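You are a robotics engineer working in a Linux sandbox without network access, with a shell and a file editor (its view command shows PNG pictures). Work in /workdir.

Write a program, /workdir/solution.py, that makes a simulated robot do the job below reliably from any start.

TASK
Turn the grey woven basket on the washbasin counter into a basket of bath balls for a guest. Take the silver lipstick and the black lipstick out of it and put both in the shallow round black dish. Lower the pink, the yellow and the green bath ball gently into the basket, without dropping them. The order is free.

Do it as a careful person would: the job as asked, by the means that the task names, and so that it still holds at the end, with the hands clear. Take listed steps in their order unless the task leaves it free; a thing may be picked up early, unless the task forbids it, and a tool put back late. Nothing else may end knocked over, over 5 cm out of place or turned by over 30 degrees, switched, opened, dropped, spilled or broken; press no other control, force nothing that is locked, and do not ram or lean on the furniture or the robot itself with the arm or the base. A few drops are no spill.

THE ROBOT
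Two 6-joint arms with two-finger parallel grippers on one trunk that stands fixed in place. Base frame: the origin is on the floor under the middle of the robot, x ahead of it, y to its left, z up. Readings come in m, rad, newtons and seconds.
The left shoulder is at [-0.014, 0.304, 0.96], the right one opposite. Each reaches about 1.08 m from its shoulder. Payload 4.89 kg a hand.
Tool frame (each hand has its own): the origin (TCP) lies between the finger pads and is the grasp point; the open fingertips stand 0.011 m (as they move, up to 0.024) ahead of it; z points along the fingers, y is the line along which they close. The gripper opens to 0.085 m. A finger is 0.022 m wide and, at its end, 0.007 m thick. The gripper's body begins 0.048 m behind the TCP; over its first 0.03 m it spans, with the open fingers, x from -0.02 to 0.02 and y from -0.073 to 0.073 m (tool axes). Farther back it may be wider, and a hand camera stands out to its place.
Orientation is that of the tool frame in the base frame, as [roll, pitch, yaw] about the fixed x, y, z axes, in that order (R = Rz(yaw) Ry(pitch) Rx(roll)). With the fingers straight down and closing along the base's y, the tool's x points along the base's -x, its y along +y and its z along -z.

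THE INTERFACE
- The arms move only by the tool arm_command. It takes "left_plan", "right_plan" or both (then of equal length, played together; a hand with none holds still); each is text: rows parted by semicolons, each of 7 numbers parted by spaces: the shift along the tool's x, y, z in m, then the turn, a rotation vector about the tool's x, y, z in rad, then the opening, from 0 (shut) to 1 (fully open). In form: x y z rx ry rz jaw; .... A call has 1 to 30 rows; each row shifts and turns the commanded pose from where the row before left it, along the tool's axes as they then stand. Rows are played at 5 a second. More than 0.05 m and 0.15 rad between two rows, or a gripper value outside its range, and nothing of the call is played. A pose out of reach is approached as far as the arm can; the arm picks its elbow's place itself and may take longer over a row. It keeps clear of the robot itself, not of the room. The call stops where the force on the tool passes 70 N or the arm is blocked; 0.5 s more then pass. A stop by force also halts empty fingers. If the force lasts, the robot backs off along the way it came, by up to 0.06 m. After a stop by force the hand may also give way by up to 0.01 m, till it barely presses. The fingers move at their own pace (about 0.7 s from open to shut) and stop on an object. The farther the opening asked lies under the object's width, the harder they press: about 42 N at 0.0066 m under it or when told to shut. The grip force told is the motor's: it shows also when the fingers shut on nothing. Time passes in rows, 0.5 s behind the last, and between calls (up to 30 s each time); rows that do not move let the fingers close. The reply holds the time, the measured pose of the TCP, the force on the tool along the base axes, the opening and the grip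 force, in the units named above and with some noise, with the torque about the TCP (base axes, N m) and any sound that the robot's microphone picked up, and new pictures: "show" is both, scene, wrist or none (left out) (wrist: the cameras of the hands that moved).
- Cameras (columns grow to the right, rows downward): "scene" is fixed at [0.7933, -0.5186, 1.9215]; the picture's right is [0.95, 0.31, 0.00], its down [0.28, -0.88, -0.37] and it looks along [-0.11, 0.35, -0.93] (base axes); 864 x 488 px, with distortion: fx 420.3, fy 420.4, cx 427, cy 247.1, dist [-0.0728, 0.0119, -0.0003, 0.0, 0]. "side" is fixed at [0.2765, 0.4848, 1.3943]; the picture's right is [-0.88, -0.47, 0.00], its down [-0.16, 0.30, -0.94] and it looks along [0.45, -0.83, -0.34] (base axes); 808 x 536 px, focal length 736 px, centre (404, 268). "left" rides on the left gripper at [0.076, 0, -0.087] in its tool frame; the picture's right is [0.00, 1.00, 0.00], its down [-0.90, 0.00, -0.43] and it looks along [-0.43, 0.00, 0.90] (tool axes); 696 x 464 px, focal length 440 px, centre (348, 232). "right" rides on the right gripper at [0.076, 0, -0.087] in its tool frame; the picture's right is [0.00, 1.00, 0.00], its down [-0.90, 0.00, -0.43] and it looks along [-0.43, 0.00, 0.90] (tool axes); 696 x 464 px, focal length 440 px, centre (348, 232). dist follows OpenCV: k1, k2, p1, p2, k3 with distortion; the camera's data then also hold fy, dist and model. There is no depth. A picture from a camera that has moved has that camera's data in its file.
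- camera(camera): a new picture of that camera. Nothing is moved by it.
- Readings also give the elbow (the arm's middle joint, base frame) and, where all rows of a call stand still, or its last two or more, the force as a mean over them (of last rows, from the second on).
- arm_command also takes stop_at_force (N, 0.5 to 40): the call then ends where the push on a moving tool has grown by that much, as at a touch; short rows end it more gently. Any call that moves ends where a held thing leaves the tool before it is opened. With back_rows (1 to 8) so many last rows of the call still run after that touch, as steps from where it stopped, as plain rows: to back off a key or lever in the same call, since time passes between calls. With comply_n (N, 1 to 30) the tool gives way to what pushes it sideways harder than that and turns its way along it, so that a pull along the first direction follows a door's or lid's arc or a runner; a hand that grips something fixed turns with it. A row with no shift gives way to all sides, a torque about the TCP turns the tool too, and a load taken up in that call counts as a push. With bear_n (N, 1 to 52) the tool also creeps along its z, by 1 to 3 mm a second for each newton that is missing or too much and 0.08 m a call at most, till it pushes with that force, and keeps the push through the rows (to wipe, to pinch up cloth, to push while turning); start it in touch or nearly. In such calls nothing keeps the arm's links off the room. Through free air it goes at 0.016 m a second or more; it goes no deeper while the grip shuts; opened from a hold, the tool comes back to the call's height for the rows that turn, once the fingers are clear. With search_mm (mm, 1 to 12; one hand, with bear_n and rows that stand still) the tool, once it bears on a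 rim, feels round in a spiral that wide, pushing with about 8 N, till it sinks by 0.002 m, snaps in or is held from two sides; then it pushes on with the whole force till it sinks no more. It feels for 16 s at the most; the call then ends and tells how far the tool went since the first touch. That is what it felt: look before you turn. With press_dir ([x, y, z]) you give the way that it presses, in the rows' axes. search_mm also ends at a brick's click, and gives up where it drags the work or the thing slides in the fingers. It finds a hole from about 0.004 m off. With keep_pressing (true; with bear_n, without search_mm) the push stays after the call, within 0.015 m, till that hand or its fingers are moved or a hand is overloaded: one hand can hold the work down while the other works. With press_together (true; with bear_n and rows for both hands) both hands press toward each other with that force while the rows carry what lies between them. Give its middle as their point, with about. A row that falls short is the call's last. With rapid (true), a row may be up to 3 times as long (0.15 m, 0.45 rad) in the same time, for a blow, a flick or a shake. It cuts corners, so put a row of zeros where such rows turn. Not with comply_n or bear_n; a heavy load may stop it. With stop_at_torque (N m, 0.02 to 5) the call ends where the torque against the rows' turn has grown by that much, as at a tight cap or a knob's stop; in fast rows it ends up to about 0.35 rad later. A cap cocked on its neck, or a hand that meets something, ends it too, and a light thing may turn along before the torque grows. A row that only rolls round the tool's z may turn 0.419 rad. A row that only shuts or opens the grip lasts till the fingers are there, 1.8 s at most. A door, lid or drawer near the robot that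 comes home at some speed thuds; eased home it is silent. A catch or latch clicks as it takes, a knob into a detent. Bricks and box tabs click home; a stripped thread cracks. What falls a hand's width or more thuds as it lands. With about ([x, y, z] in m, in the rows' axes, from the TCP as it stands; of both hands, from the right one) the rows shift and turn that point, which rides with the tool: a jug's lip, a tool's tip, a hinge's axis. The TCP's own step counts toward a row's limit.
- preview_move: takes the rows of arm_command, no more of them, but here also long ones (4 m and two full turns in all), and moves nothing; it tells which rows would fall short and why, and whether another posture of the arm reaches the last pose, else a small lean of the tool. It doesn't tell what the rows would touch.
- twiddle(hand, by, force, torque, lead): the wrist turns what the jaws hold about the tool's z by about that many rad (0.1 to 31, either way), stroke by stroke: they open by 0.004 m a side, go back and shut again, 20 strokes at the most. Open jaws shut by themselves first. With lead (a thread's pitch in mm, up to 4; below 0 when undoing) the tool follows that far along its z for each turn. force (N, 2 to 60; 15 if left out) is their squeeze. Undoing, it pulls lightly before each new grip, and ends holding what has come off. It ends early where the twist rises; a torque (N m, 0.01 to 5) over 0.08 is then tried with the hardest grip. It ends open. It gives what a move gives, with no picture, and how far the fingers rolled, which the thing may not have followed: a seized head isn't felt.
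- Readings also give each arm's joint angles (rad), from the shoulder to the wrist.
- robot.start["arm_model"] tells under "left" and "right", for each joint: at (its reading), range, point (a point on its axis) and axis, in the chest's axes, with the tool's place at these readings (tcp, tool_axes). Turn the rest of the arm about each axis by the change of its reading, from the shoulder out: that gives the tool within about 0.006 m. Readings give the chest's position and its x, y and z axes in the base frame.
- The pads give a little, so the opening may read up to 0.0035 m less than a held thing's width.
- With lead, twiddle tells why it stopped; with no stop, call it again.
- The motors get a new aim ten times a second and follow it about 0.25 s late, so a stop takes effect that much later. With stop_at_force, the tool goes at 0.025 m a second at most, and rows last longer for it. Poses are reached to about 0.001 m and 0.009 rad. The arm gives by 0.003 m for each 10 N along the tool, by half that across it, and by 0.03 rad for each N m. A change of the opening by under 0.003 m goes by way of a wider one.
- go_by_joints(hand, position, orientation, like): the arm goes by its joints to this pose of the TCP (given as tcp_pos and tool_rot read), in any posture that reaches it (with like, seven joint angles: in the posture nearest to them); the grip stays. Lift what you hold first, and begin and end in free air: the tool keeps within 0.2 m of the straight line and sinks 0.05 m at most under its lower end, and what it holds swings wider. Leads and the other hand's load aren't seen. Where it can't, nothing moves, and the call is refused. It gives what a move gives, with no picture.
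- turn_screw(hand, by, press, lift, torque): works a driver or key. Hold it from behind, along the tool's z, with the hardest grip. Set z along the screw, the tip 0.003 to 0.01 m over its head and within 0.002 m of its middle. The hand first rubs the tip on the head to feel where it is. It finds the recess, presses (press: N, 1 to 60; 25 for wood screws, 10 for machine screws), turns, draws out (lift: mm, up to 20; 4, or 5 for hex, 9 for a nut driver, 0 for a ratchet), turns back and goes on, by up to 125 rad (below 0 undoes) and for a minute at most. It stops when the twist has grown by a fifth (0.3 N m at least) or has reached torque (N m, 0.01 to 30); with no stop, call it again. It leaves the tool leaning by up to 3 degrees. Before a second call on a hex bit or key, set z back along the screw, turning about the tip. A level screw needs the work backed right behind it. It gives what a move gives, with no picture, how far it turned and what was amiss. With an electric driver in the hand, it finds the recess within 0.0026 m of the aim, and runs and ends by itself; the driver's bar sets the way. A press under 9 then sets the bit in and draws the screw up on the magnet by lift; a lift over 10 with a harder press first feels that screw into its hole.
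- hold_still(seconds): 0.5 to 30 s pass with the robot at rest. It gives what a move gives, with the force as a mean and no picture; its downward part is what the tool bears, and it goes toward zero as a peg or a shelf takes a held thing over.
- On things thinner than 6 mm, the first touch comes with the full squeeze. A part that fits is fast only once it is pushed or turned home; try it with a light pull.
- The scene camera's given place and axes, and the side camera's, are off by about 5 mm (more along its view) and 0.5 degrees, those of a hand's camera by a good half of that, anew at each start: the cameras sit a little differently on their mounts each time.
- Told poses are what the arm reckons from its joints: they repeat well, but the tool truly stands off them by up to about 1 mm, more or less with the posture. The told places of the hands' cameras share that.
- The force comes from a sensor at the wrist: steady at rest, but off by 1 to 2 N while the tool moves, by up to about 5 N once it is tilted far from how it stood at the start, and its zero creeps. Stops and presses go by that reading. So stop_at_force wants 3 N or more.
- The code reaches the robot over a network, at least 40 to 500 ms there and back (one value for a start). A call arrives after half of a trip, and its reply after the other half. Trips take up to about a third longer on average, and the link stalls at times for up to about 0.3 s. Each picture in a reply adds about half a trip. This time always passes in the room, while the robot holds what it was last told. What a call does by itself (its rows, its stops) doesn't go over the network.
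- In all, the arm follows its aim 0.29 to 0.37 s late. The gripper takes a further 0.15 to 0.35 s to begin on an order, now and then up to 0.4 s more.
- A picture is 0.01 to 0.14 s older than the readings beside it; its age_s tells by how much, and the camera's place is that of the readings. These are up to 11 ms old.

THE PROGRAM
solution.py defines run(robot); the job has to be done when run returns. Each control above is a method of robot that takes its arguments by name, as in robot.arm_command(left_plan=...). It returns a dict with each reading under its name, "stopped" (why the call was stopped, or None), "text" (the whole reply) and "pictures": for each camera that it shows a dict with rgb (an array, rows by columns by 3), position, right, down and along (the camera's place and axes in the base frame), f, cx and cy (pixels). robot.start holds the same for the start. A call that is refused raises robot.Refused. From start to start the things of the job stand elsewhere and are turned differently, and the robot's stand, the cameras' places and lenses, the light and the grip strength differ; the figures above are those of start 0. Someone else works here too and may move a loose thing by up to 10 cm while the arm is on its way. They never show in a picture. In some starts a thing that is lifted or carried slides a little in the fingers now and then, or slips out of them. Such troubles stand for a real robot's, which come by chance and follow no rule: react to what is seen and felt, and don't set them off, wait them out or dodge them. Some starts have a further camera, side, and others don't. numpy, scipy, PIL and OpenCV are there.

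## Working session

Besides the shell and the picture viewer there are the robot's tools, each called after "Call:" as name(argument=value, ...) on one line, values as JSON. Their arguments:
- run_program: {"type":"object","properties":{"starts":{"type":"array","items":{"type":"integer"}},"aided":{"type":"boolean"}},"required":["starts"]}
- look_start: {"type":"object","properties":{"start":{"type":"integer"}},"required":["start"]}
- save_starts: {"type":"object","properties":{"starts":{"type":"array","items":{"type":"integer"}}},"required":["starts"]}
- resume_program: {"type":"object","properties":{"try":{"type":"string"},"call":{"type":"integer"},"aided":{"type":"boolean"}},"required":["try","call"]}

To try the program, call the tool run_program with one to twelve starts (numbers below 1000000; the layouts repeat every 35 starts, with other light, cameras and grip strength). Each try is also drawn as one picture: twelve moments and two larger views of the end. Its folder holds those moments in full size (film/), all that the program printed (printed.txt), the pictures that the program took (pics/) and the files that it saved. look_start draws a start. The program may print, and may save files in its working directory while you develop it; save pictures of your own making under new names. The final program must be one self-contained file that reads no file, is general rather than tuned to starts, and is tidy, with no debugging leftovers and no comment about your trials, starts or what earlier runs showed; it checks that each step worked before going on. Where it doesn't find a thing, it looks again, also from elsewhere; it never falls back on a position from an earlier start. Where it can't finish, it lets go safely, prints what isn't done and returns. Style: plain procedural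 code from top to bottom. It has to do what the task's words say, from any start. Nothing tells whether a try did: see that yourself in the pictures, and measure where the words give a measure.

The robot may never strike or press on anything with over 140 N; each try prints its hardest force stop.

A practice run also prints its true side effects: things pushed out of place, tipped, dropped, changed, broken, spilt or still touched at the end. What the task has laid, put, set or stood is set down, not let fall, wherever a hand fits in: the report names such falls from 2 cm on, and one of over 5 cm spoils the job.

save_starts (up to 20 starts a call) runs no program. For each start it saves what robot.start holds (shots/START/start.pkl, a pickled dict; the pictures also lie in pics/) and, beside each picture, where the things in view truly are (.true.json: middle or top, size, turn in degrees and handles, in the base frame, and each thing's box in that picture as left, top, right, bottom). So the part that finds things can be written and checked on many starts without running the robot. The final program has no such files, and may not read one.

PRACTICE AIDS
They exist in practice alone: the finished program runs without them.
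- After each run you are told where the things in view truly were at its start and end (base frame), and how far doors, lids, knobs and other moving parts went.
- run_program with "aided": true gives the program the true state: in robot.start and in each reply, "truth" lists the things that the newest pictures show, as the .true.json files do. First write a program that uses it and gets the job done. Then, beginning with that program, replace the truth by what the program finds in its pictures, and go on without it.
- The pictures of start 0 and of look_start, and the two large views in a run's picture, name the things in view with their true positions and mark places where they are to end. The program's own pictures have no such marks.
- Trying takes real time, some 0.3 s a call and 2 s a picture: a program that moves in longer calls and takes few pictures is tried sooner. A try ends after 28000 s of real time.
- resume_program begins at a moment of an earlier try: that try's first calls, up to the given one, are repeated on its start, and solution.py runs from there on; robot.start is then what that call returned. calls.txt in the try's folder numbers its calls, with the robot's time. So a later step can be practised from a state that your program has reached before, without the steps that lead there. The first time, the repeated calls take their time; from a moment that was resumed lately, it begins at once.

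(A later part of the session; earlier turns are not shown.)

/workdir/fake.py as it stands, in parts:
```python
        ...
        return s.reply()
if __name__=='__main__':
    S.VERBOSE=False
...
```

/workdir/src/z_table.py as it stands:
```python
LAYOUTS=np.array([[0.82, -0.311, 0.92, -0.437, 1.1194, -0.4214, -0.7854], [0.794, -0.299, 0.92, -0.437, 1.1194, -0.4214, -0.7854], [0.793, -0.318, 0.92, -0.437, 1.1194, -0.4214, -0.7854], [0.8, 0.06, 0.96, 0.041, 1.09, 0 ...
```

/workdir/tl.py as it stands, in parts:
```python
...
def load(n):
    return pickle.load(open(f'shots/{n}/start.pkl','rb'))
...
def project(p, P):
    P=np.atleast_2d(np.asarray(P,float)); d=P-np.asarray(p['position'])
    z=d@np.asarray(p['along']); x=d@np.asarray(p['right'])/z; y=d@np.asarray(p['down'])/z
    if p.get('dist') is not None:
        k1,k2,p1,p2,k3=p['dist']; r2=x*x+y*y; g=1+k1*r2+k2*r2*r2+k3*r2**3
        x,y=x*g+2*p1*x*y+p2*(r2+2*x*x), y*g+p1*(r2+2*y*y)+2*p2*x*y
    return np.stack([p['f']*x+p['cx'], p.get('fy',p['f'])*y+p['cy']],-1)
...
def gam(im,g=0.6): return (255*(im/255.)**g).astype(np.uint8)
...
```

```bash
cd /workdir; cat src/e_task.py src/z_aided.py src/z_log.py src/z_table.py tl.py
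```

```text
# ---------------------------------------------------------------- the job

def sticks_to_move(job):
    return [stick for stick in job.sticks if not in_dish(job, stick.mean(0))]


def balls_to_move(job):
    return [colour for colour, ball in job.balls.items() if not in_basket(job, ball)]


def look_at(job, target, distance):
    """Take a hand camera to a clear pose over the target, a new one each time, and look."""
    turns = hand_turns(combinations(headings(24), np.radians([-15, 0, 15]), np.radians([-30, -15, 0, 15, 30])))
    sight = turns @ unit(np.array([-0.33, 0.0, 0.94]))
    cameras = target - distance * sight
    places = cameras - turns @ CAMERA_PLACE
    cost = 3 * np.arccos(-sight[:, 2]) + sum(np.linalg.norm(cameras - view, axis=-1) < 0.06 for view in job.views)
    views = []
    for hand in [job.hand] if job.load else job.arms:
        slack, gap = clearance(job, hand, places, turns, job.width[hand], load=job.load.spheres if job.load else ())
        views.append(choice(hand, places, turns, cost + strain(job, hand, places, turns, np.where(gap > 0.02, slack, -1))))
    view = cheapest(views, "look from")
    take_over(job, view.hand)
    travel(job, view.place, view.turn)
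    job.views = job.views[-3:] + [view.place + view.turn @ CAMERA_PLACE]
    look(job)


def missing(job):
    """Names of the things whose place is not known."""
    held = job.load.colour or "lipstick" if job.load else None
    names = [name for name in ("basket", "dish") if getattr(job, name) is None]
    names += [colour + " bath ball" for colour in COLOURS if colour not in job.balls and colour != held]
    return names + ["lipstick"] * (2 - len(job.sticks) - (held == "lipstick"))


def survey(job):
    """Look over the counter, from more and more places while something is missing."""
    for u, v, distance in SURVEY_POINTS:
        look_at(job, at_height(to_base(job.counter, (u, v)), COUNTER_Z), distance)
        if "lipstick" in missing(job) and job.basket is not None:
            look_at(job, at_height(job.basket, RIM_Z), 0.22)
        if not missing(job):
            break
    job.surveyed = True


def hover_over(job, plan, pose=None):
    """Go over the planned pose, look and plan anew, until the new plan is for the spot that was looked at."""
    pose, before = pose or plan(), None
    for _ in range(5):
        if pose is None:
            break
        take_over(job, pose.hand)
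        if not job.load and job.width[job.hand] != pose.opening:
            set_opening(job, pose.opening)
        travel(job, at_height(pose.place + pose.entry, pose.hover), pose.turn)
        if before and pose.hand == before.hand and apart(pose.place, before.place) < 0.02:
            return pose
        look(job)
        if job.basket is None or job.dish is None:
            break
        before, pose = pose, plan()
    raise Setback("the things are not where they were")


def lower(job, *places):
    """Go down by way of these places, slowly to the last, until a touch; returns the height left over it."""
    for place in places:
        slow = place is places[-1]
        if move(job, place, step=0.002 if slow else 0.005, touch=3 if slow else 4):
            break
    return job.aim[job.hand][0][2] - places[-1][2]


def rise(job, height):
    """Go straight up to a height, slowly at first."""
    place = job.aim[job.hand][0]
    if place[2] < height - 0.04:
        move(job, place + 0.03 * UP, step=0.008)
    if place[2] < height - 0.001:
        move(job, at_height(place, height), step=0.02)


def holding(job):
    return abs(job.reading[job.hand + "_opening"] - job.load.width) < 0.008


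def pick_up(job, plan):
    grasp = hover_over(job, lambda: plan(job))
    if lower(job, grasp.place + 0.004 * UP, grasp.place) > 0.002:
        raise Setback("the fingers met something on the way down")
    job.load = grasp.load
    set_opening(job, 0.0)
    if not holding(job):
        job.load = None
        set_opening(job, grasp.opening)
        raise Setback("the grip missed")
    job.sticks = [stick for stick in job.sticks if stick is not job.load.source]
    job.balls.pop(job.load.colour, None)
    rise(job, job.load.carry)


def let_go(job, opening):
    """Open the hand, note where the thing was left, and draw the hand up."""
    place, turn = job.aim[job.hand]
    if job.load.colour:
        job.balls[job.load.colour] = at_height(place + turn @ job.load.spheres[0, :3], FLOOR_Z + BALL_MIDDLE)
    else:
        job.sticks.append(place + job.load.ends @ turn.T)
    job.load = None
    set_opening(job, opening)
    rise(job, EMPTY_HOVER)


def put_stick(job):
    pose = hover_over(job, lambda: cheapest([plan_stick_place(job, job.hand, job.load)], "set the lipstick down"))
    dish = job.dish
    if not move(job, pose.place + 0.02 * UP, step=0.005, touch=4):
        look(job)
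        if job.dish is None or apart(job.dish, dish) > 0.008:
            raise Setback("the dish has moved")
        move(job, pose.place - 0.01 * UP, step=0.002, touch=3)
    if not -0.009 < job.aim[job.hand][0][2] - pose.place[2] < 0.018:
        raise Setback("the lipstick did not come to rest where it should")
    let_go(job, pose.opening)
    look(job)


def put_ball(job):
    centre = job.load.spheres[0, :3]
    pose = hover_over(job, lambda: cheapest([basket_place(job, job.hand, centre, job.load.up)], "lower the ball"))
    to_rim = RIM_Z - FLOOR_Z - BALL_MIDDLE - pose.lift
    depth = 0.004 if pose.lift < 0.002 else 0.001
    way = [pose.place + max(to_rim - 0.03, 0.004) * UP, pose.place - depth * UP]
    if pose.entry.any():
        way.insert(0, pose.place + pose.entry + max(to_rim - 0.006, 0.008) * UP)
    lift = lower(job, *way) + pose.lift - depth
    if lift > 0.016 + 0.004 * job.setbacks_in_a_row:
        raise Setback("the ball could not be lowered nearer than %.0f mm to the basket's floor" % (1000 * lift))
    let_go(job, pose.opening)
    look_at(job, at_height(job.basket, RIM_Z), 0.2)


def make_room(job, push):
    push = hover_over(job, lambda: plan_push(job), push)
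    job.pushes += 1
    if lower(job, push.place + 0.004 * UP, push.place) > 0.002:
        raise Setback("the fingers met something in the basket")
    move(job, push.place + push.shift, step=0.003, touch=7)
    move(job, job.aim[job.hand][0] - 0.002 * unit(push.shift))
    rise(job, push.hover)
    look_at(job, at_height(job.basket, RIM_Z), 0.2)


def next_step(job):
    """Do what comes next, going by what was last seen. Tells whether there was anything to do."""
    if not job.surveyed:
        survey(job)
    elif job.basket is None or job.dish is None:
        raise Setback("the basket or the dish is not to be seen")
    elif job.load:
        (put_ball if job.load.colour else put_stick)(job)
    elif sticks_to_move(job):
        pick_up(job, plan_stick)
    elif balls_to_move(job):
        push = plan_push(job) if job.pushes < 5 else None
        if push:
            make_room(job, push)
        else:
            pick_up(job, plan_ball)
    else:
        survey(job)
        return bool(sticks_to_move(job) or balls_to_move(job))
    return True


def recover(job):
    """After a setback: find out whether the load is still held, and draw the hand up."""
    job.reading = job.robot.hold_still(seconds=1.0)
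    if job.load and not holding(job):
        job.load = None
    job.surveyed = False
    rise(job, job.load.carry if job.load else EMPTY_HOVER)


def begin(robot):
    start = robot.start
    arms = {hand: read_arm(start, hand) for hand in ("right", "left")}
    home = {hand: measured_pose(start, hand) for hand in arms}
    resting = {}
    for hand, other in (("right", "left"), ("left", "right")):
        place, turn = home[other]
        _, _, spheres, radii = posture(arms[other], place[None], turn[None])
        resting[hand] = np.vstack([np.c_[spheres[0], radii][::2], np.r_[place - 0.05 * turn[:, 2], 0.11]]).astype(np.float32)
    return SimpleNamespace(
        robot=robot, reading=start, hand="right", arms=arms, home=home, aim=dict(home), resting=resting,
        width=dict.fromkeys(arms, FULL_OPENING), load=None, views=[], surveyed=False, pushes=0, setbacks_in_a_row=0,
        counter=None, basket=None, dish=None, posts=[], balls={}, sticks=[])


def run(robot):
    job = begin(robot)
    first_look(job)
    for _ in range(40):
        try:
            held = job.load
            if not next_step(job):
                break
            if held and not job.load:
                job.setbacks_in_a_row = 0
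        except Setback as setback:
            print("Setback:", setback)
            job.setbacks_in_a_row += 1
            recover(job)
            if job.setbacks_in_a_row > 6:
                break
    travel(job, *job.home[job.hand])
    print("missing", missing(job), "to move", sticks_to_move(job), balls_to_move(job))


def _names(truth,name): return [t for t in truth if t['name']==name]
def _proj(p,P):
    d=np.asarray(P)-p['position']; z=d@p['along']; return np.array([p['f']*(d@p['right'])/z+p['cx'],p['f']*(d@p['down'])/z+p['cy']])
def _absorb(job,truth,pic):
    tcp=job.aim[job.hand][0]; turn=job.aim[job.hand][1]
    def inview(P):
        if pic is None: return True
        q=_proj(pic,P); return 30<q[0]<666 and 30<q[1]<250
    b=_names(truth,'woven basket')
    if b: job.basket=np.array([*b[0]['centre'][:2],np.radians(b[0]['yaw'])])
    elif job.basket is not None and inview(at_height(job.basket,RIM_Z)): job.basket=None
    d=_names(truth,'ring dish')
    if d:
        f=[*d[0]['centre'][:2],np.radians(d[0]['yaw'])]
        job.dish=to_base(f,(-0.0035,0.0007)); job.posts=[to_base(f,POST_LOCAL)]
    seen=[np.array(t['centre'])-[0,0,.002] for t in _names(truth,'bath fizzer')]
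    if job.load and job.load.colour:
        held=[s for s in seen if np.linalg.norm(s-tcp)<0.04]
        if held:
            c=(held[0]-tcp)@turn; print('    ball in hand',(c*1000).round(1)); job.load.spheres[0,:3]=c*[1,0,1]
        seen=[s for s in seen if np.linalg.norm(s-tcp)>=0.04]
    old=dict(job.balls); new={}
    for c in list(old):
        m=[i for i,s in enumerate(seen) if np.linalg.norm(s-old[c])<0.02]
        if m: new[c]=seen.pop(m[0]); del old[c]
    for s in seen:
        free=[c for c in COLOURS if c not in new and not(job.load and job.load.colour==c)]
        if not free: continue
        c=min(free,key=lambda c: np.linalg.norm(old[c]-s) if c in old else 0.11)
        if c in old: print('    BALL MOVED',old[c],s)
        new[c]=s; old.pop(c,None)
    new.update({c:s for c,s in old.items() if not inview(s) or in_basket(job,s)})
    job.balls=new
    sticks=[]; caps=_names(truth,'lipstick cap')
    for t in _names(truth,'lipstick'):
        c=np.array(t['centre']); cap=[np.array(k['centre']) for k in caps if np.linalg.norm(np.array(k['centre'])-c)<0.021]
        ax=unit(cap[0]-c) if cap and t['tilt']>5 else UP
        if t['tilt']>5: print('    TILTED',t,caps)
        if job.load and not job.load.colour and np.linalg.norm(c-tcp)<0.06:
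            print('    stick in hand',((c-tcp)@turn*1000).round(1),'expected',(job.load.ends.T@[.535,.465]*1000).round(1)); continue
        sticks.append(np.array([c-0.0335*ax,c+0.0385*ax]))
    for s in job.sticks:
        if all(apart(s.mean(0),k.mean(0))>0.015 for k in sticks) and len(sticks)+bool(job.load and not job.load.colour)<2 and (not inview(s[1]) or job.load): sticks.append(s)
    job.sticks=sticks
POST_LOCAL=(0.052,0.003)
def first_look(job):
    truth=job.robot.start['truth']
    b=_names(truth,'woven basket')[0]['centre']; d=_names(truth,'ring dish')[0]['centre']
    k=np.argmin(np.linalg.norm(LAYOUTS[:,:4]-[*b[:2],*d[:2]],axis=1)); print('layout',k)
    job.counter=LAYOUTS[k,4:]; _absorb(job,truth,None)
def look(job):
    r=job.robot.camera(camera=job.hand); _absorb(job,r['truth'],r['pictures'][job.hand])
    if job.basket is not None:
        print('    basket',(job.basket*[1,1,57.3]).round(3),'balls in',[(to_local(job.basket,b)*1000).round().tolist()+[round(b[2],3)] for b in job.balls.values() if in_basket(job,b)])


import pickle, time
class Logged:
    def __init__(s, robot): s.r=robot; s.start=robot.start; s.Refused=robot.Refused; s.n=0; s.log=[]; s.job=None; s.t0=time.process_time()
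    def note(s,name,r,kw):
        s.n+=1; j=s.job; h=j.hand if j else 'right'
        if name=='camera':
            p=r['pictures'][kw['camera']]; q=dict(p); q['rgb']=cv2.imencode('.png',p['rgb'])[1]
            s.log.append(dict(call=s.n,camera=kw['camera'],picture=q,truth=r.get('truth'),reading={k:v for k,v in j.reading.items() if k not in('pictures','truth')},
                 state=pickle.dumps({k:getattr(j,k) for k in vars(j) if k not in('robot','reading')})))
            if not FAKE: pickle.dump(s.log,open('looks.pkl','wb'))
            print('#%d camera %s'%(s.n,kw['camera'])); return r
        extra=[l for l in r['text'].split('\n') if not l.startswith(('left_','right_','chest','clock','right joints','left joints'))]
        if VERBOSE or extra: print('#%d t%.1f cpu%.0f'%(s.n,r['clock'],time.process_time()-s.t0),name[:4],h[0],np.round(r[h+'_tcp_pos'],4).tolist(),np.degrees(r[h+'_tool_rot']).round().tolist(),'F',r[h+'_contact_force'],'w',r[h+'_opening'],[e[:110] for e in extra] or '')
        return r
    def arm_command(s,**kw): return s.note('arm',s.r.arm_command(**kw),kw)
    def hold_still(s,**kw): return s.note('hold',s.r.hold_still(**kw),kw)
    def camera(s,**kw): return s.note('camera',s.r.camera(**kw),kw)
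VERBOSE=True; FAKE=False
_begin=begin
def begin(robot):
    w=Logged(robot); job=_begin(w); w.job=job
    if not FAKE: pickle.dump(robot.start,open('start.pkl','wb'))
    return job
def _trace(name):
    f=globals()[name]
    def g(job,*a,**k):
        t=time.process_time()
        if name not in PLANS: print('==',name,*[getattr(x,'__name__','') for x in a])
        r=f(job,*a,**k)
        if name in PLANS and r is not None:
            ang=np.degrees(Rotation.from_matrix(r.turn).as_euler('ZXY' )); b=job.basket
            lean=np.degrees(np.arccos(-r.turn[2,2]*.999999))
            print('   ',name,r.hand,r.place.round(4),'lean %.0f cost %.2f'%(lean,r.cost),'lift %.1f'%(r.lift*1000) if hasattr(r,'lift') else '','fc %.1f'%r.forecast if hasattr(r,'forecast') else '','%.1fs'%(time.process_time()-t))
        return r
    g.__name__=name; globals()[name]=g
PLANS=('plan_stick','plan_ball','plan_push','basket_place')
for _n in PLANS+('survey','pick_up','put_stick','put_ball','make_room','recover'): _trace(_n)


LAYOUTS=np.array([[0.82, -0.311, 0.92, -0.437, 1.1194, -0.4214, -0.7854], [0.794, -0.299, 0.92, -0.437, 1.1194, -0.4214, -0.7854], [0.793, -0.318, 0.92, -0.437, 1.1194, -0.4214, -0.7854], [0.8, 0.06, 0.96, 0.041, 1.09, 0.193, 0.0], [0.836, -0.235, 0.92, -0.437, 1.1194, -0.4214, -0.7854], [0.837, -0.344, 0.956, -0.473, 1.1554, -0.4574, -0.7854], [0.802, -0.276, 0.92, -0.437, 1.1194, -0.4214, -0.7854], [0.416, -0.818, 0.391, -0.96, 0.543, -1.09, 4.7124], [0.82, -0.311, 0.92, -0.437, 1.1194, -0.4214, -0.7854], [0.822, -0.336, 0.92, -0.437, 1.1194, -0.4214, -0.7854], [0.85, -0.09, 1.01, -0.109, 1.14, 0.043, 0.0], [0.809, -0.314, 0.92, -0.437, 1.1194, -0.4214, -0.7854], [0.813, -0.308, 0.92, -0.437, 1.1194, -0.4214, -0.7854], [0.801, -0.343, 0.896, -0.467, 1.1554, -0.4574, -0.7854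], [0.775, -0.356, 0.885, -0.473, 1.0844, -0.4574, -0.7854], [0.785, -0.346, 0.885, -0.473, 1.0844, -0.4574, -0.7854], [0.82, -0.311, 0.92, -0.437, 1.1194, -0.4214, -0.7854], [0.825, -0.348, 0.92, -0.437, 1.1194, -0.4214, -0.7854], [0.82, -0.311, 0.92, -0.437, 1.1194, -0.4214, -0.7854], [0.798, -0.306, 0.92, -0.437, 1.1194, -0.4214, -0.7854], [0.825, -0.342, 0.92, -0.437, 1.1194, -0.4214, -0.7854], [0.596, -0.544, 0.708, -0.649, 0.9074, -0.6334, -0.7854], [0.785, -0.346, 0.885, -0.473, 1.0844, -0.4574, -0.7854], [0.808, -0.275, 0.88, -0.418, 1.1194, -0.4214, -0.7854], [0.81, -0.334, 0.92, -0.437, 1.1194, -0.4214, -0.7854], [0.804, -0.299, 0.92, -0.437, 1.1194, -0.4214, -0.7854], [0.782, -0.312, 0.905, -0.4, 1.1194, -0.4214, -0.7854], [0.811, -0.337, 0.905, -0.456, 1.1194, -0.4214, -0.7854], [0.8, 0.26, 0.96, 0.241, 1.09, 0.393, 0.0], [0.785, -0.346, 0.885, -0.473, 1.0844, -0.4574, -0.7854], [0.82, -0.311, 0.92, -0.437, 1.1194, -0.4214, -0.7854], [0.777, 0.032, 0.96, 0.041, 1.09, 0.193, 0.0], [0.806, -0.332, 0.92, -0.437, 1.1194, -0.4214, -0.7854], [0.86, -0.003, 1.01, -0.009, 1.14, 0.143, 0.0], [0.41, -0.8, 0.391, -0.96, 0.543, -1.09, 4.7124]])
import pickle, json, glob, numpy as np, cv2
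def load(n):
    return pickle.load(open(f'shots/{n}/start.pkl','rb'))
def truth(n):
    T={}
    for f in glob.glob(f'shots/{n}/pics/*.true.json'):
        for t in json.load(open(f))['things']:
            T[(t['name'],tuple(t['centre']))]=t
    return [T[k] for k in sorted(T)]
def project(p, P):
    P=np.atleast_2d(np.asarray(P,float)); d=P-np.asarray(p['position'])
    z=d@np.asarray(p['along']); x=d@np.asarray(p['right'])/z; y=d@np.asarray(p['down'])/z
    if p.get('dist') is not None:
        k1,k2,p1,p2,k3=p['dist']; r2=x*x+y*y; g=1+k1*r2+k2*r2*r2+k3*r2**3
        x,y=x*g+2*p1*x*y+p2*(r2+2*x*x), y*g+p1*(r2+2*y*y)+2*p2*x*y
    return np.stack([p['f']*x+p['cx'], p.get('fy',p['f'])*y+p['cy']],-1)
def ortho(p, c, yaw, w, h, res, z):
    u=np.array([np.cos(yaw),np.sin(yaw),0]); v=np.array([-np.sin(yaw),np.cos(yaw),0])
    a=(np.arange(int(w/res))+.5)*res-w/2; b=h/2-(np.arange(int(h/res))+.5)*res
    A,B=np.meshgrid(a,b); P=np.array([c[0],c[1],z])+A[...,None]*u+B[...,None]*v
    q=project(p,P.reshape(-1,3)).reshape(*A.shape,2).astype(np.float32)
    return cv2.remap(p['rgb'],q[...,0],q[...,1],cv2.INTER_CUBIC)
def get(T,name): return [t for t in T if t['name']==name]
def room(n):
    """true room frame: origin at default dish place, angle of depth axis"""
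    T=truth(n); d=get(T,'ring dish')[0]
    if n%35==13: return np.array([0.956,-0.473]), np.radians(-45)
    if n%35 in (23,26,27): return np.array([0.92,-0.437]), np.radians(-45)
    return np.array(d['centre'][:2]), np.radians(d['yaw']+90)
def toroom(n,P):
    o,a=room(n); d=np.asarray(P)[...,:2]-o
    return np.stack([d[...,0]*np.cos(a)+d[...,1]*np.sin(a), -d[...,0]*np.sin(a)+d[...,1]*np.cos(a)],-1)
def fromroom(n,q):
    o,a=room(n); q=np.asarray(q,float)
    return o+np.stack([q[...,0]*np.cos(a)-q[...,1]*np.sin(a), q[...,0]*np.sin(a)+q[...,1]*np.cos(a)],-1)
def gam(im,g=0.6): return (255*(im/255.)**g).astype(np.uint8)
def grid(im,w,h,res,step=0.01,c0=(0,0)):
    im=im.copy()
    for k in range(int(np.ceil((c0[0]-w/2)/step)),int((c0[0]+w/2)/step)+1):
        x=int(round((k*step-c0[0]+w/2)/res-.5)); 
        if 0<=x<im.shape[1]:
            im[::4,x]=(0,255,255) if k%5==0 else (255,160,0)
            if k%2==0: cv2.putText(im,str(int(round(k*step*1000))),(x+2,12),0,0.4,(0,0,255),1)
    for k in range(int(np.ceil((c0[1]-h/2)/step)),int((c0[1]+h/2)/step)+1):
        y=int(round((h/2-(k*step-c0[1]))/res-.5))
        if 0<=y<im.shape[0]:
            im[y,::4]=(0,255,255) if k%5==0 else (255,160,0)
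            if k%2==0: cv2.putText(im,str(int(round(k*step*1000))),(2,y-2),0,0.4,(0,0,255),1)
    return im
def sheet(files,out,cols=3,scale=1.0,g=0.65):
    ims=[]
    for f in files:
        im=gam(cv2.imread(f),g); im=cv2.resize(im,(int(696*scale),int(464*scale)),interpolation=cv2.INTER_AREA); cv2.putText(im,f.split('/')[-1][:-4],(4,16),0,0.5,(0,255,255),1); ims.append(im)
    while len(ims)%cols: ims.append(np.zeros_like(ims[0]))
    cv2.imwrite(out,np.vstack([np.hstack(ims[i:i+cols]) for i in range(0,len(ims),cols)]))
```

```bash
cd /workdir; cut -c1-220 runs/010_start13/printed.txt | grep -n -i -E "setback|==|plan_|basket_place|stopp|layout" | head -80; sed -n 272,280p src/c_robot.py
```

```text
1:layout 13
2:== survey
6:== pick_up plan_stick
7:    plan_stick right [ 0.808  -0.369   0.9278] lean 0 cost 1.01   1.1s
12:    plan_stick right [ 0.808  -0.369   0.9278] lean 0 cost 0.61   1.1s
19:== put_stick
30:#18 t39.4 cpu3 arm r [0.8763, -0.4703, 0.9292] [-180.0, -0.0, -100.0] F [0.4, -0.8, 1.5] w 0.0208 ['stopped in row 13 (right hand): the force on the tool changed by as much as was asked; the commanded pose now ']
36:== pick_up plan_stick
37:    plan_stick right [ 0.756  -0.355   0.9278] lean 0 cost 2.79   0.6s
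43:Setback: no clear pose to take a lipstick
44:== recover
46:== survey
50:== pick_up plan_stick
51:    plan_stick right [ 0.756  -0.355   0.9278] lean 0 cost 2.89   0.7s
55:Setback: no clear pose to take a lipstick
56:== recover
58:== survey
62:== pick_up plan_stick
63:    plan_stick right [ 0.756  -0.355   0.9278] lean 0 cost 2.81   0.7s
67:    plan_stick right [ 0.756  -0.355   0.9278] lean 0 cost 2.41   0.6s
74:== put_stick
85:#49 t103.8 cpu6 arm r [0.9157, -0.4601, 0.9294] [-180.0, 0.0, -180.0] F [-0.3, -1.0, 1.4] w 0.0208 ['stopped in row 13 (right hand): the force on the tool changed by as much as was asked; the commanded pose now ']
91:== pick_up plan_ball
92:    basket_place right [ 0.801  -0.343   0.8932] lean 0 cost 0.46 lift 0.0  1.8s
93:    plan_ball right [ 0.659  -0.297   0.8892] lean 0 cost 1.04   2.3s
99:    basket_place right [ 0.801  -0.343   0.8932] lean 0 cost 0.44 lift 0.0  0.4s
100:    plan_ball right [ 0.659  -0.297   0.8892] lean 0 cost 0.03   0.9s
107:== put_ball
108:    basket_place right [ 0.801  -0.343   0.8932] lean 0 cost 0.44 lift 0.0  0.5s
113:    basket_place right [ 0.8017 -0.3432  0.8945] lean 0 cost 0.03 lift 0.0  0.4s
116:#68 t145.7 cpu10 arm r [0.8026, -0.3438, 0.8938] [-180.0, 0.0, 167.0] F [-0.5, -1.0, 1.1] w 0.0497 ['stopped in row 18 (right hand): the force on the tool changed by as much as was asked; the commanded pose now ']
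123:    plan_push right [ 0.7673 -0.3483  0.907 ] lean 8 cost 12.63   0.7s
124:== make_room 
129:    plan_push right [ 0.7673 -0.3483  0.907 ] lean 8 cost 11.70   0.7s
141:    plan_push right [ 0.7981 -0.3416  0.8972] lean 0 cost 7.56   0.7s
142:== make_room 
146:    plan_push right [ 0.7981 -0.3416  0.8972] lean 0 cost 6.73   0.6s
157:== pick_up plan_ball
158:    basket_place right [ 0.8073 -0.3605  0.8988] lean 18 cost 7.58 lift 6.5  0.3s
159:    plan_ball right [ 0.7152 -0.2424  0.8885] lean 16 cost 1.58   0.6s
164:    basket_place right [ 0.8073 -0.3605  0.8988] lean 18 cost 7.07 lift 6.5  0.5s
165:    plan_ball right [ 0.7152 -0.2424  0.8885] lean 16 cost 0.08   0.8s
172:== put_ball
173:    basket_place right [ 0.8073 -0.3605  0.8988] lean 18 cost 6.52 lift 6.5  0.5s
178:    basket_place right [ 0.8074 -0.3588  0.8988] lean 18 cost 6.22 lift 6.2  0.4s
188:== pick_up plan_ball
189:    basket_place right [ 0.8069 -0.3172  0.9063] lean 12 cost 5.89 lift 13.5  0.3s
190:    plan_ball right [ 0.7763 -0.2137  0.889 ] lean 8 cost 1.69   0.4s
192:#117 t247.3 cpu17 arm r [0.7792, -0.232, 0.9873] [170.0, -2.0, 133.0] F [-3.8, -3.0, 2.0] w 0.0619 ['stops so far: 1, the hardest at 70 N', 'stopped in row 6 (right hand): the force on the tool passed its limit at 70 N (
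193:Setback: a move ended early: stopped in row 6 (right hand): the force on the tool passed its limit at 70 N (the readings are from after the stop); the commanded pose is now the measured one
194:== recover
196:== survey
200:== pick_up plan_ball
201:    basket_place right [ 0.8069 -0.3172  0.9063] lean 12 cost 5.98 lift 13.5  0.3s
202:    plan_ball right [ 0.7733 -0.212   0.8885] lean 16 cost 1.71   0.4s
204:Setback: a move ended early: the hand fell short
205:== recover
207:== survey
209:Setback: a move ended early: the hand fell short
210:== recover
212:== survey
216:== pick_up plan_ball
217:    basket_place right [ 0.8069 -0.3172  0.9063] lean 12 cost 5.96 lift 13.5  0.3s
218:    plan_ball right [ 0.7733 -0.212   0.8885] lean 16 cost 1.70   0.4s
219:#127 t267.1 cpu19 arm r [0.7736, -0.2208, 0.9883] [164.0, -1.0, 89.0] F [0.3, -1.5, 0.3] w 0.0624 ['stops so far: 2, the hardest at 70 N', 'stopped in row 7 (right hand): the force on the tool passed its limit at 70 N (t
220:Setback: a move ended early: stopped in row 7 (right hand): the force on the tool passed its limit at 70 N (the readings are from after the stop); the commanded pose is now the measured one
221:== recover
223:== survey
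227:== pick_up plan_ball
228:    basket_place right [ 0.8069 -0.3172  0.9063] lean 12 cost 5.96 lift 13.5  0.3s
229:    plan_ball right [ 0.7726 -0.2142  0.8881] lean 20 cost 1.60   0.4s
233:    basket_place right [ 0.8069 -0.3172  0.9063] lean 12 cost 5.97 lift 13.5  0.5s
234:    plan_ball right [ 0.7726 -0.2142  0.8881] lean 20 cost 0.58   0.6s
236:#134 t278.6 cpu21 arm r [0.7731, -0.2148, 0.979] [164.0, -12.0, 79.0] F [-0.7, -1.5, 0.5] w 0.0624 ['stops so far: 2, the hardest at 70 N', 'stopped in row 3 (right hand): the force on the tool changed by as much as was 
237:Setback: the fingers met something on the way down
238:== recover
241:== survey
245:== pick_up plan_ball
246:    basket_place right [ 0.8069 -0.3172  0.9063] lean 12 cost 6.03 lift 13.5  0.3s
247:    plan_ball right [ 0.7733 -0.212   0.8885] lean 16 cost 1.77   0.5s
    turns = rolled(arm, places, unit(pointing), rolls[0] + share * (rolls[1] - rolls[0]))
    places, turns = np.vstack([ends[0], places]), np.vstack([ends[1], turns])
    slack, gap = clearance(job, hand, places, turns, width, load=load)
    keep = np.r_[0, 1, 2 + np.flatnonzero((slack[2:] > 0) & (gap[2:] > PATH_MARGIN))[:50]]
    places, turns, slack, gap = places[keep], turns[keep], slack[keep], gap[keep]
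    rolls = posture(arm, places, turns)[0][:, 5]
    length = np.linalg.norm(places[:, None] - places, axis=-1) + 0.03 * np.abs(rolls[:, None] - rolls) + 0.03
    clear = set()
    for _ in range(300):
```

View /workdir/runs/010_start13/film.png

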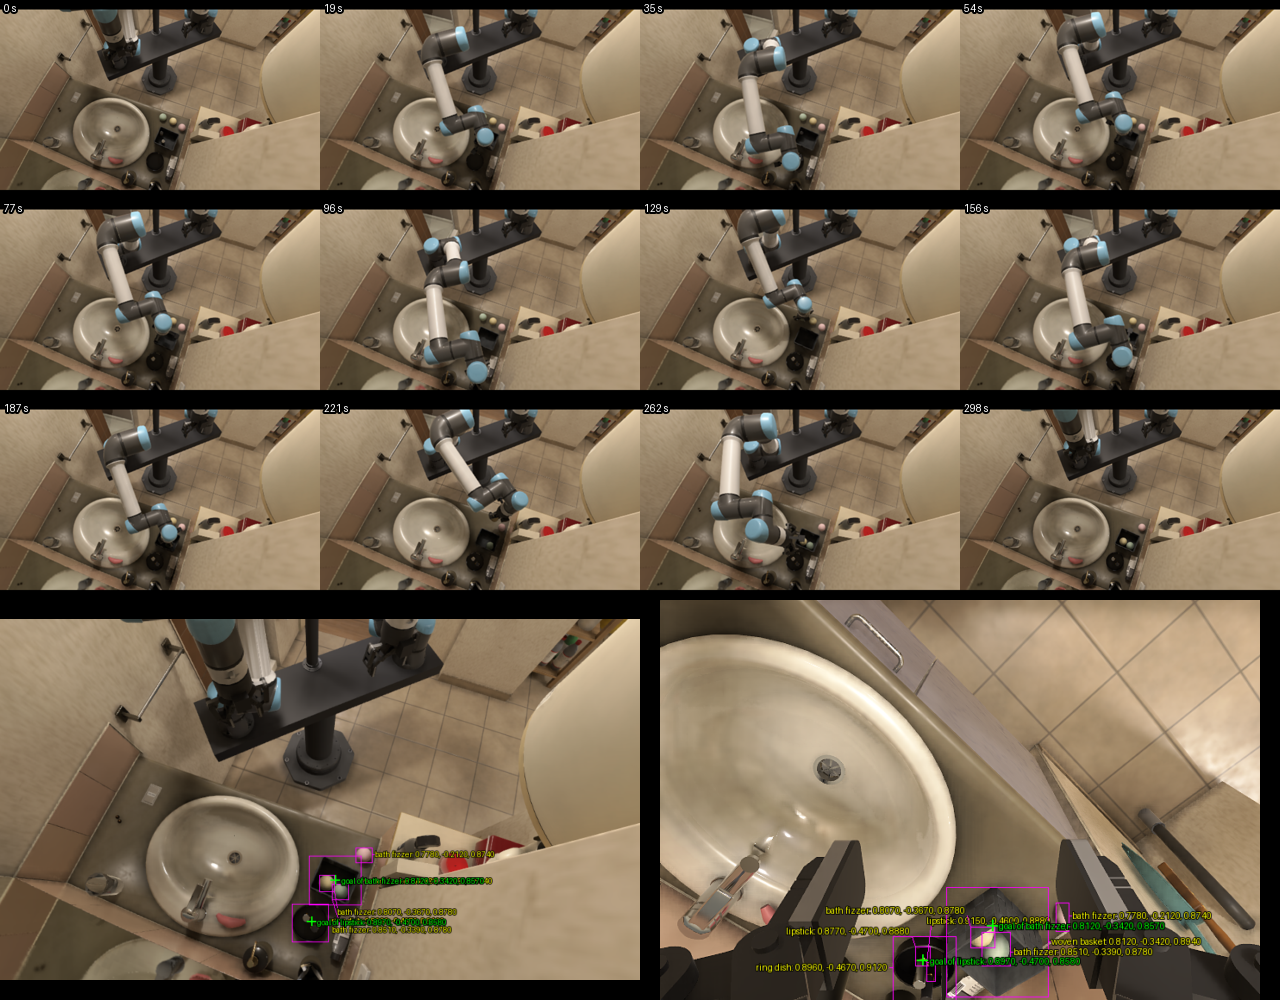

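```bash
cd /workdir; cat > cf.py <<'EOF'
import sys, numpy as np, cv2, tl
exec(open('src/z_table.py').read())
def cortho(p,frame,res=0.002,z=0.85,u=(-0.7,0.1),v=(-1.05,0.15)):
    c,s=np.cos(frame[2]),np.sin(frame[2])
    U,V=np.meshgrid(np.arange(u[1],u[0],-res),np.arange(v[1],v[0],-res),indexing='ij')
    P=np.stack([frame[0]+c*U-s*V,frame[1]+s*U+c*V,np.full_like(U,z)],-1)
    q=tl.project(p,P.reshape(-1,3)).reshape(*U.shape,2).astype(np.float32)
    return cv2.remap(p['rgb'],q[...,0],q[...,1],cv2.INTER_CUBIC)
if __name__=='__main__':
    ims=[]
    for n in map(int,sys.argv[1:]):
        p=tl.load(n)['pictures']['scene']
        im=tl.gam(cortho(p,LAYOUTS[n%35,4:]),0.7).copy()
        px=lambda u,v:(int(round((0.15-v)/0.002)),int(round((0.1-u)/0.002)))
        for a,b in (((0,0),(-.52,0)),((-.52,0),(-.52,-.98)),((0,0),(0,-.98)),((0,-.98),(-.52,-.98))):
            for t in np.linspace(0,1,30):
                cv2.circle(im,px(*(np.array(a)*(1-t)+np.array(b)*t)),1,(0,255,0),-1)
        for t in np.linspace(0,6.283,50): cv2.circle(im,px(-.255+.238*np.cos(t),-.492+.27*np.sin(t)),1,(0,255,255),-1)
        cv2.putText(im,str(n),(4,16),0,0.6,(255,255,0),2)
        ims.append(im)
    while len(ims)%2: ims.append(ims[0]*0)
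    cv2.imwrite('v/cf.png',np.vstack([np.hstack(ims[i:i+2]) for i in range(0,len(ims),2)])[...,::-1])
EOF
python3 cf.py 0 13 3 7 11 32
```

```text
(no output)
```

View /workdir/v/cf.png

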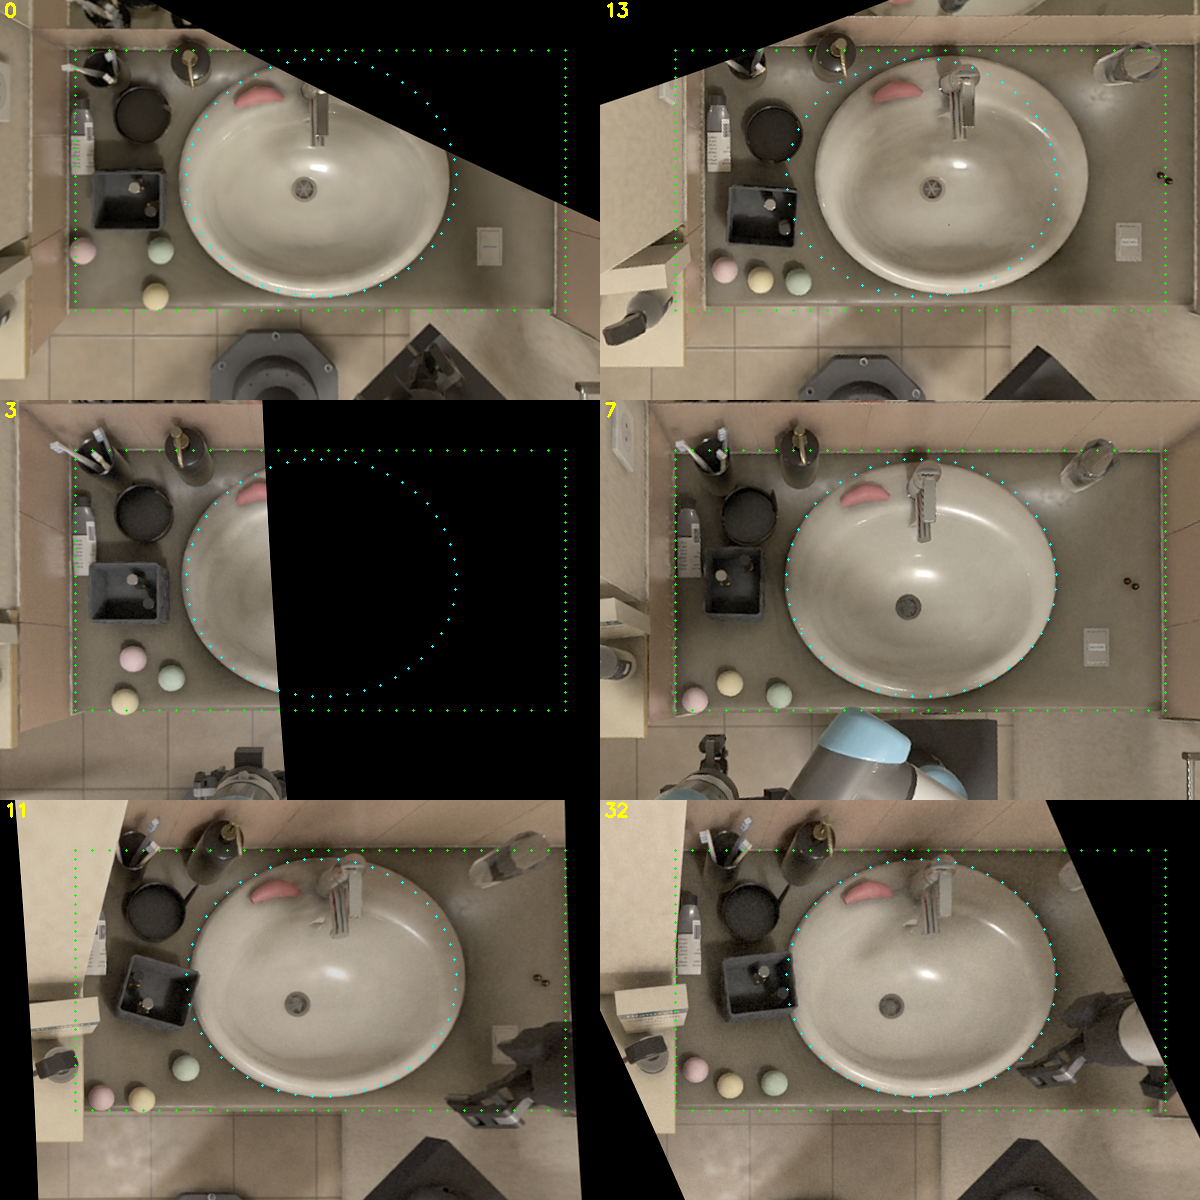

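```bash
cd /workdir; sed -i 's/\[0.801, -0.343, 0.896, -0.467, 1.1554, -0.4574, -0.7854\]/[0.801, -0.343, 0.896, -0.467, 1.1194, -0.4214, -0.7854]/' src/z_table.py; sed -i 's/if n%35==13: return np.array(\[0.956,-0.473\])/if n%35==13: return np.array([0.92,-0.437])/' tl.py
cat > lk.py <<'EOF'
import pickle, numpy as np, cv2, sys, glob, tl
def looks(run):
    L=pickle.load(open(f'runs/{run}/looks.pkl','rb'))
    for l in L:
        l['picture']=dict(l['picture']); l['picture']['rgb']=cv2.imdecode(l['picture']['rgb'],1)
    return L
def sheet(ims,out,cols=3):
    ims=list(ims)
    while len(ims)%cols: ims.append(ims[0]*0)
    cv2.imwrite(out,np.vstack([np.hstack(ims[i:i+cols]) for i in range(0,len(ims),cols)])[...,::-1])
if __name__=='__main__':
    L=looks(sys.argv[1]); sel=[int(a) for a in sys.argv[3:]] or range(len(L)); sc=float(sys.argv[2]); ims=[]
    for i in sel:
        im=cv2.resize(tl.gam(L[i]['picture']['rgb'],0.65),None,fx=sc,fy=sc,interpolation=cv2.INTER_AREA); cv2.putText(im,str(i),(4,16),0,0.6,(255,255,0),2); ims.append(im)
    sheet(ims,'v/lk.png',max(1,int(1450/(696*sc))))
    print(len(L))
EOF
python3 lk.py 010_start12 0.5
```

```text
23
```

View /workdir/v/lk.png

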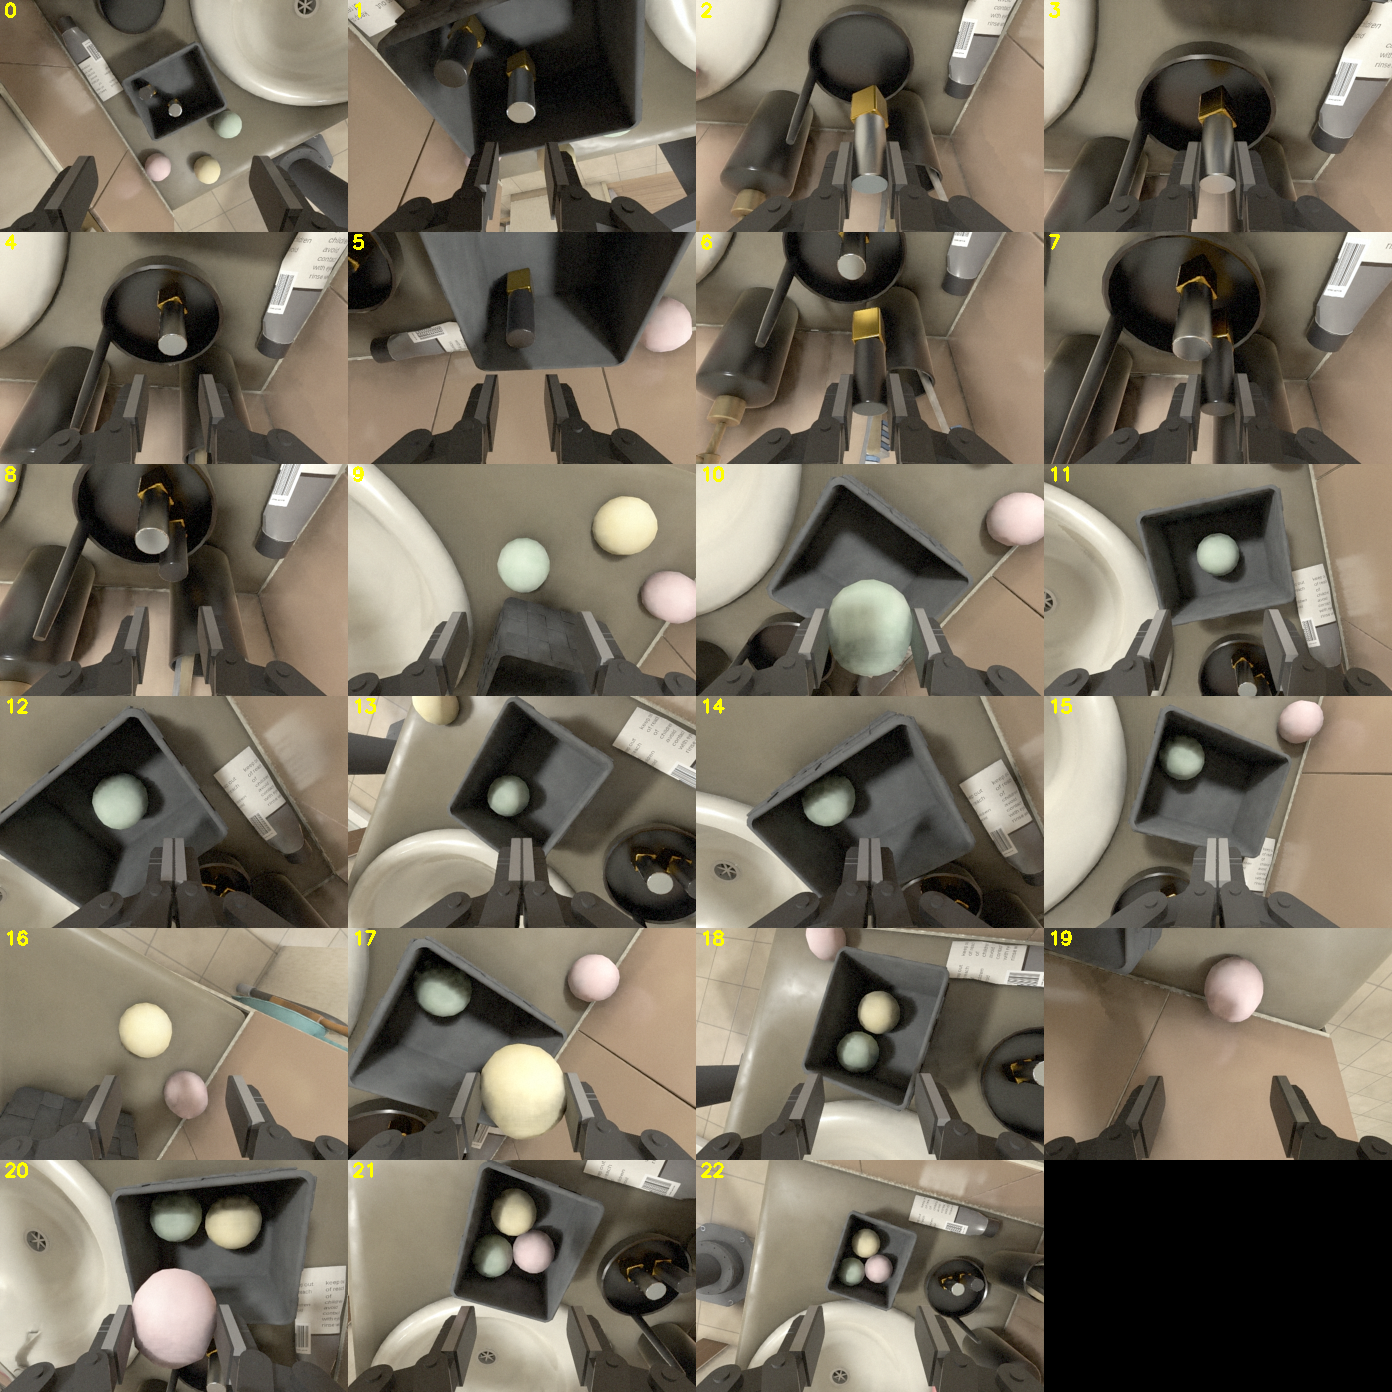

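```bash
cd /workdir; cat > pads.py <<'EOF'
import sys, numpy as np, cv2, tl, lk
ims=[]
for n in (0,3,7,11,20,28):
    S=tl.load(n)
    for h in ('right','left'):
        im=S['pictures'][h]['rgb']
        a=np.hstack([im[285:464,100:230],im[285:464,466:596]])
        ims.append(cv2.resize(tl.gam(a,0.6),None,fx=1.35,fy=1.35,interpolation=cv2.INTER_CUBIC))
lk.sheet(ims,'v/p.png',4)
im=tl.load(0)['pictures']['right']['rgb']
cv2.imwrite('v/p2.png',cv2.resize(tl.gam(np.hstack([im[290:464,90:220],im[290:464,476:606]]),0.55),None,fx=5,fy=5,interpolation=cv2.INTER_CUBIC)[...,::-1])
for n in range(0,35,5):
    S=tl.load(n); print(n,{h:(S['pictures'][h]['rgb'].shape[:2],round(S['pictures'][h]['f'],1),S['pictures'][h]['cx'],S['pictures'][h]['cy'],S['pictures'][h].get('dist')) for h in S['pictures']})
EOF
python3 pads.py
```

```text
0 {'scene': ((488, 864), 420.3, 427.0, 247.1, array([-0.0728,  0.0119, -0.0003,  0.    ,  0.    ])), 'right': ((464, 696), 440.3, 348.0, 232.0, None), 'left': ((464, 696), 440.3, 348.0, 232.0, None), 'side': ((536, 808), 736.3, 404.0, 268.0, None)}
5 {'scene': ((488, 864), 393.8, 427.0, 247.1, array([-0.0728,  0.0119, -0.0003,  0.    ,  0.    ])), 'right': ((464, 696), 440.3, 348.0, 232.0, None), 'left': ((464, 696), 440.3, 348.0, 232.0, None), 'side': ((536, 808), 736.3, 404.0, 268.0, None)}
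10 {'scene': ((488, 864), 479.0, 427.0, 247.1, array([-0.0728,  0.0119, -0.0003,  0.    ,  0.    ])), 'right': ((464, 696), 440.3, 348.0, 232.0, None), 'left': ((464, 696), 440.3, 348.0, 232.0, None), 'side': ((536, 808), 736.3, 404.0, 268.0, None)}
15 {'scene': ((488, 864), 347.1, 427.0, 247.1, array([-0.0728,  0.0119, -0.0003,  0.    ,  0.    ])), 'right': ((464, 696), 440.3, 348.0, 232.0, None), 'left': ((464, 696), 440.3, 348.0, 232.0, None), 'side': ((536, 808), 715.6, 404.0, 268.0, None)}
20 {'scene': ((488, 864), 360.8, 427.0, 247.1, array([-0.0728,  0.0119, -0.0003,  0.    ,  0.    ])), 'right': ((464, 696), 440.3, 348.0, 232.0, None), 'left': ((464, 696), 440.3, 348.0, 232.0, None), 'side': ((536, 808), 736.3, 404.0, 268.0, None)}
25 {'scene': ((488, 864), 568.7, 427.0, 247.1, array([-0.0728,  0.0119, -0.0003,  0.    ,  0.    ])), 'right': ((464, 696), 440.3, 348.0, 232.0, None), 'left': ((464, 696), 440.3, 348.0, 232.0, None), 'side': ((536, 808), 736.3, 404.0, 268.0, None)}
30 {'scene': ((488, 864), 378.0, 427.0, 247.1, array([-0.0728,  0.0119, -0.0003,  0.    ,  0.    ])), 'right': ((464, 696), 440.3, 348.0, 232.0, None), 'left': ((464, 696), 440.3, 348.0, 232.0, None), 'side': ((536, 808), 736.3, 404.0, 268.0, None)}
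```

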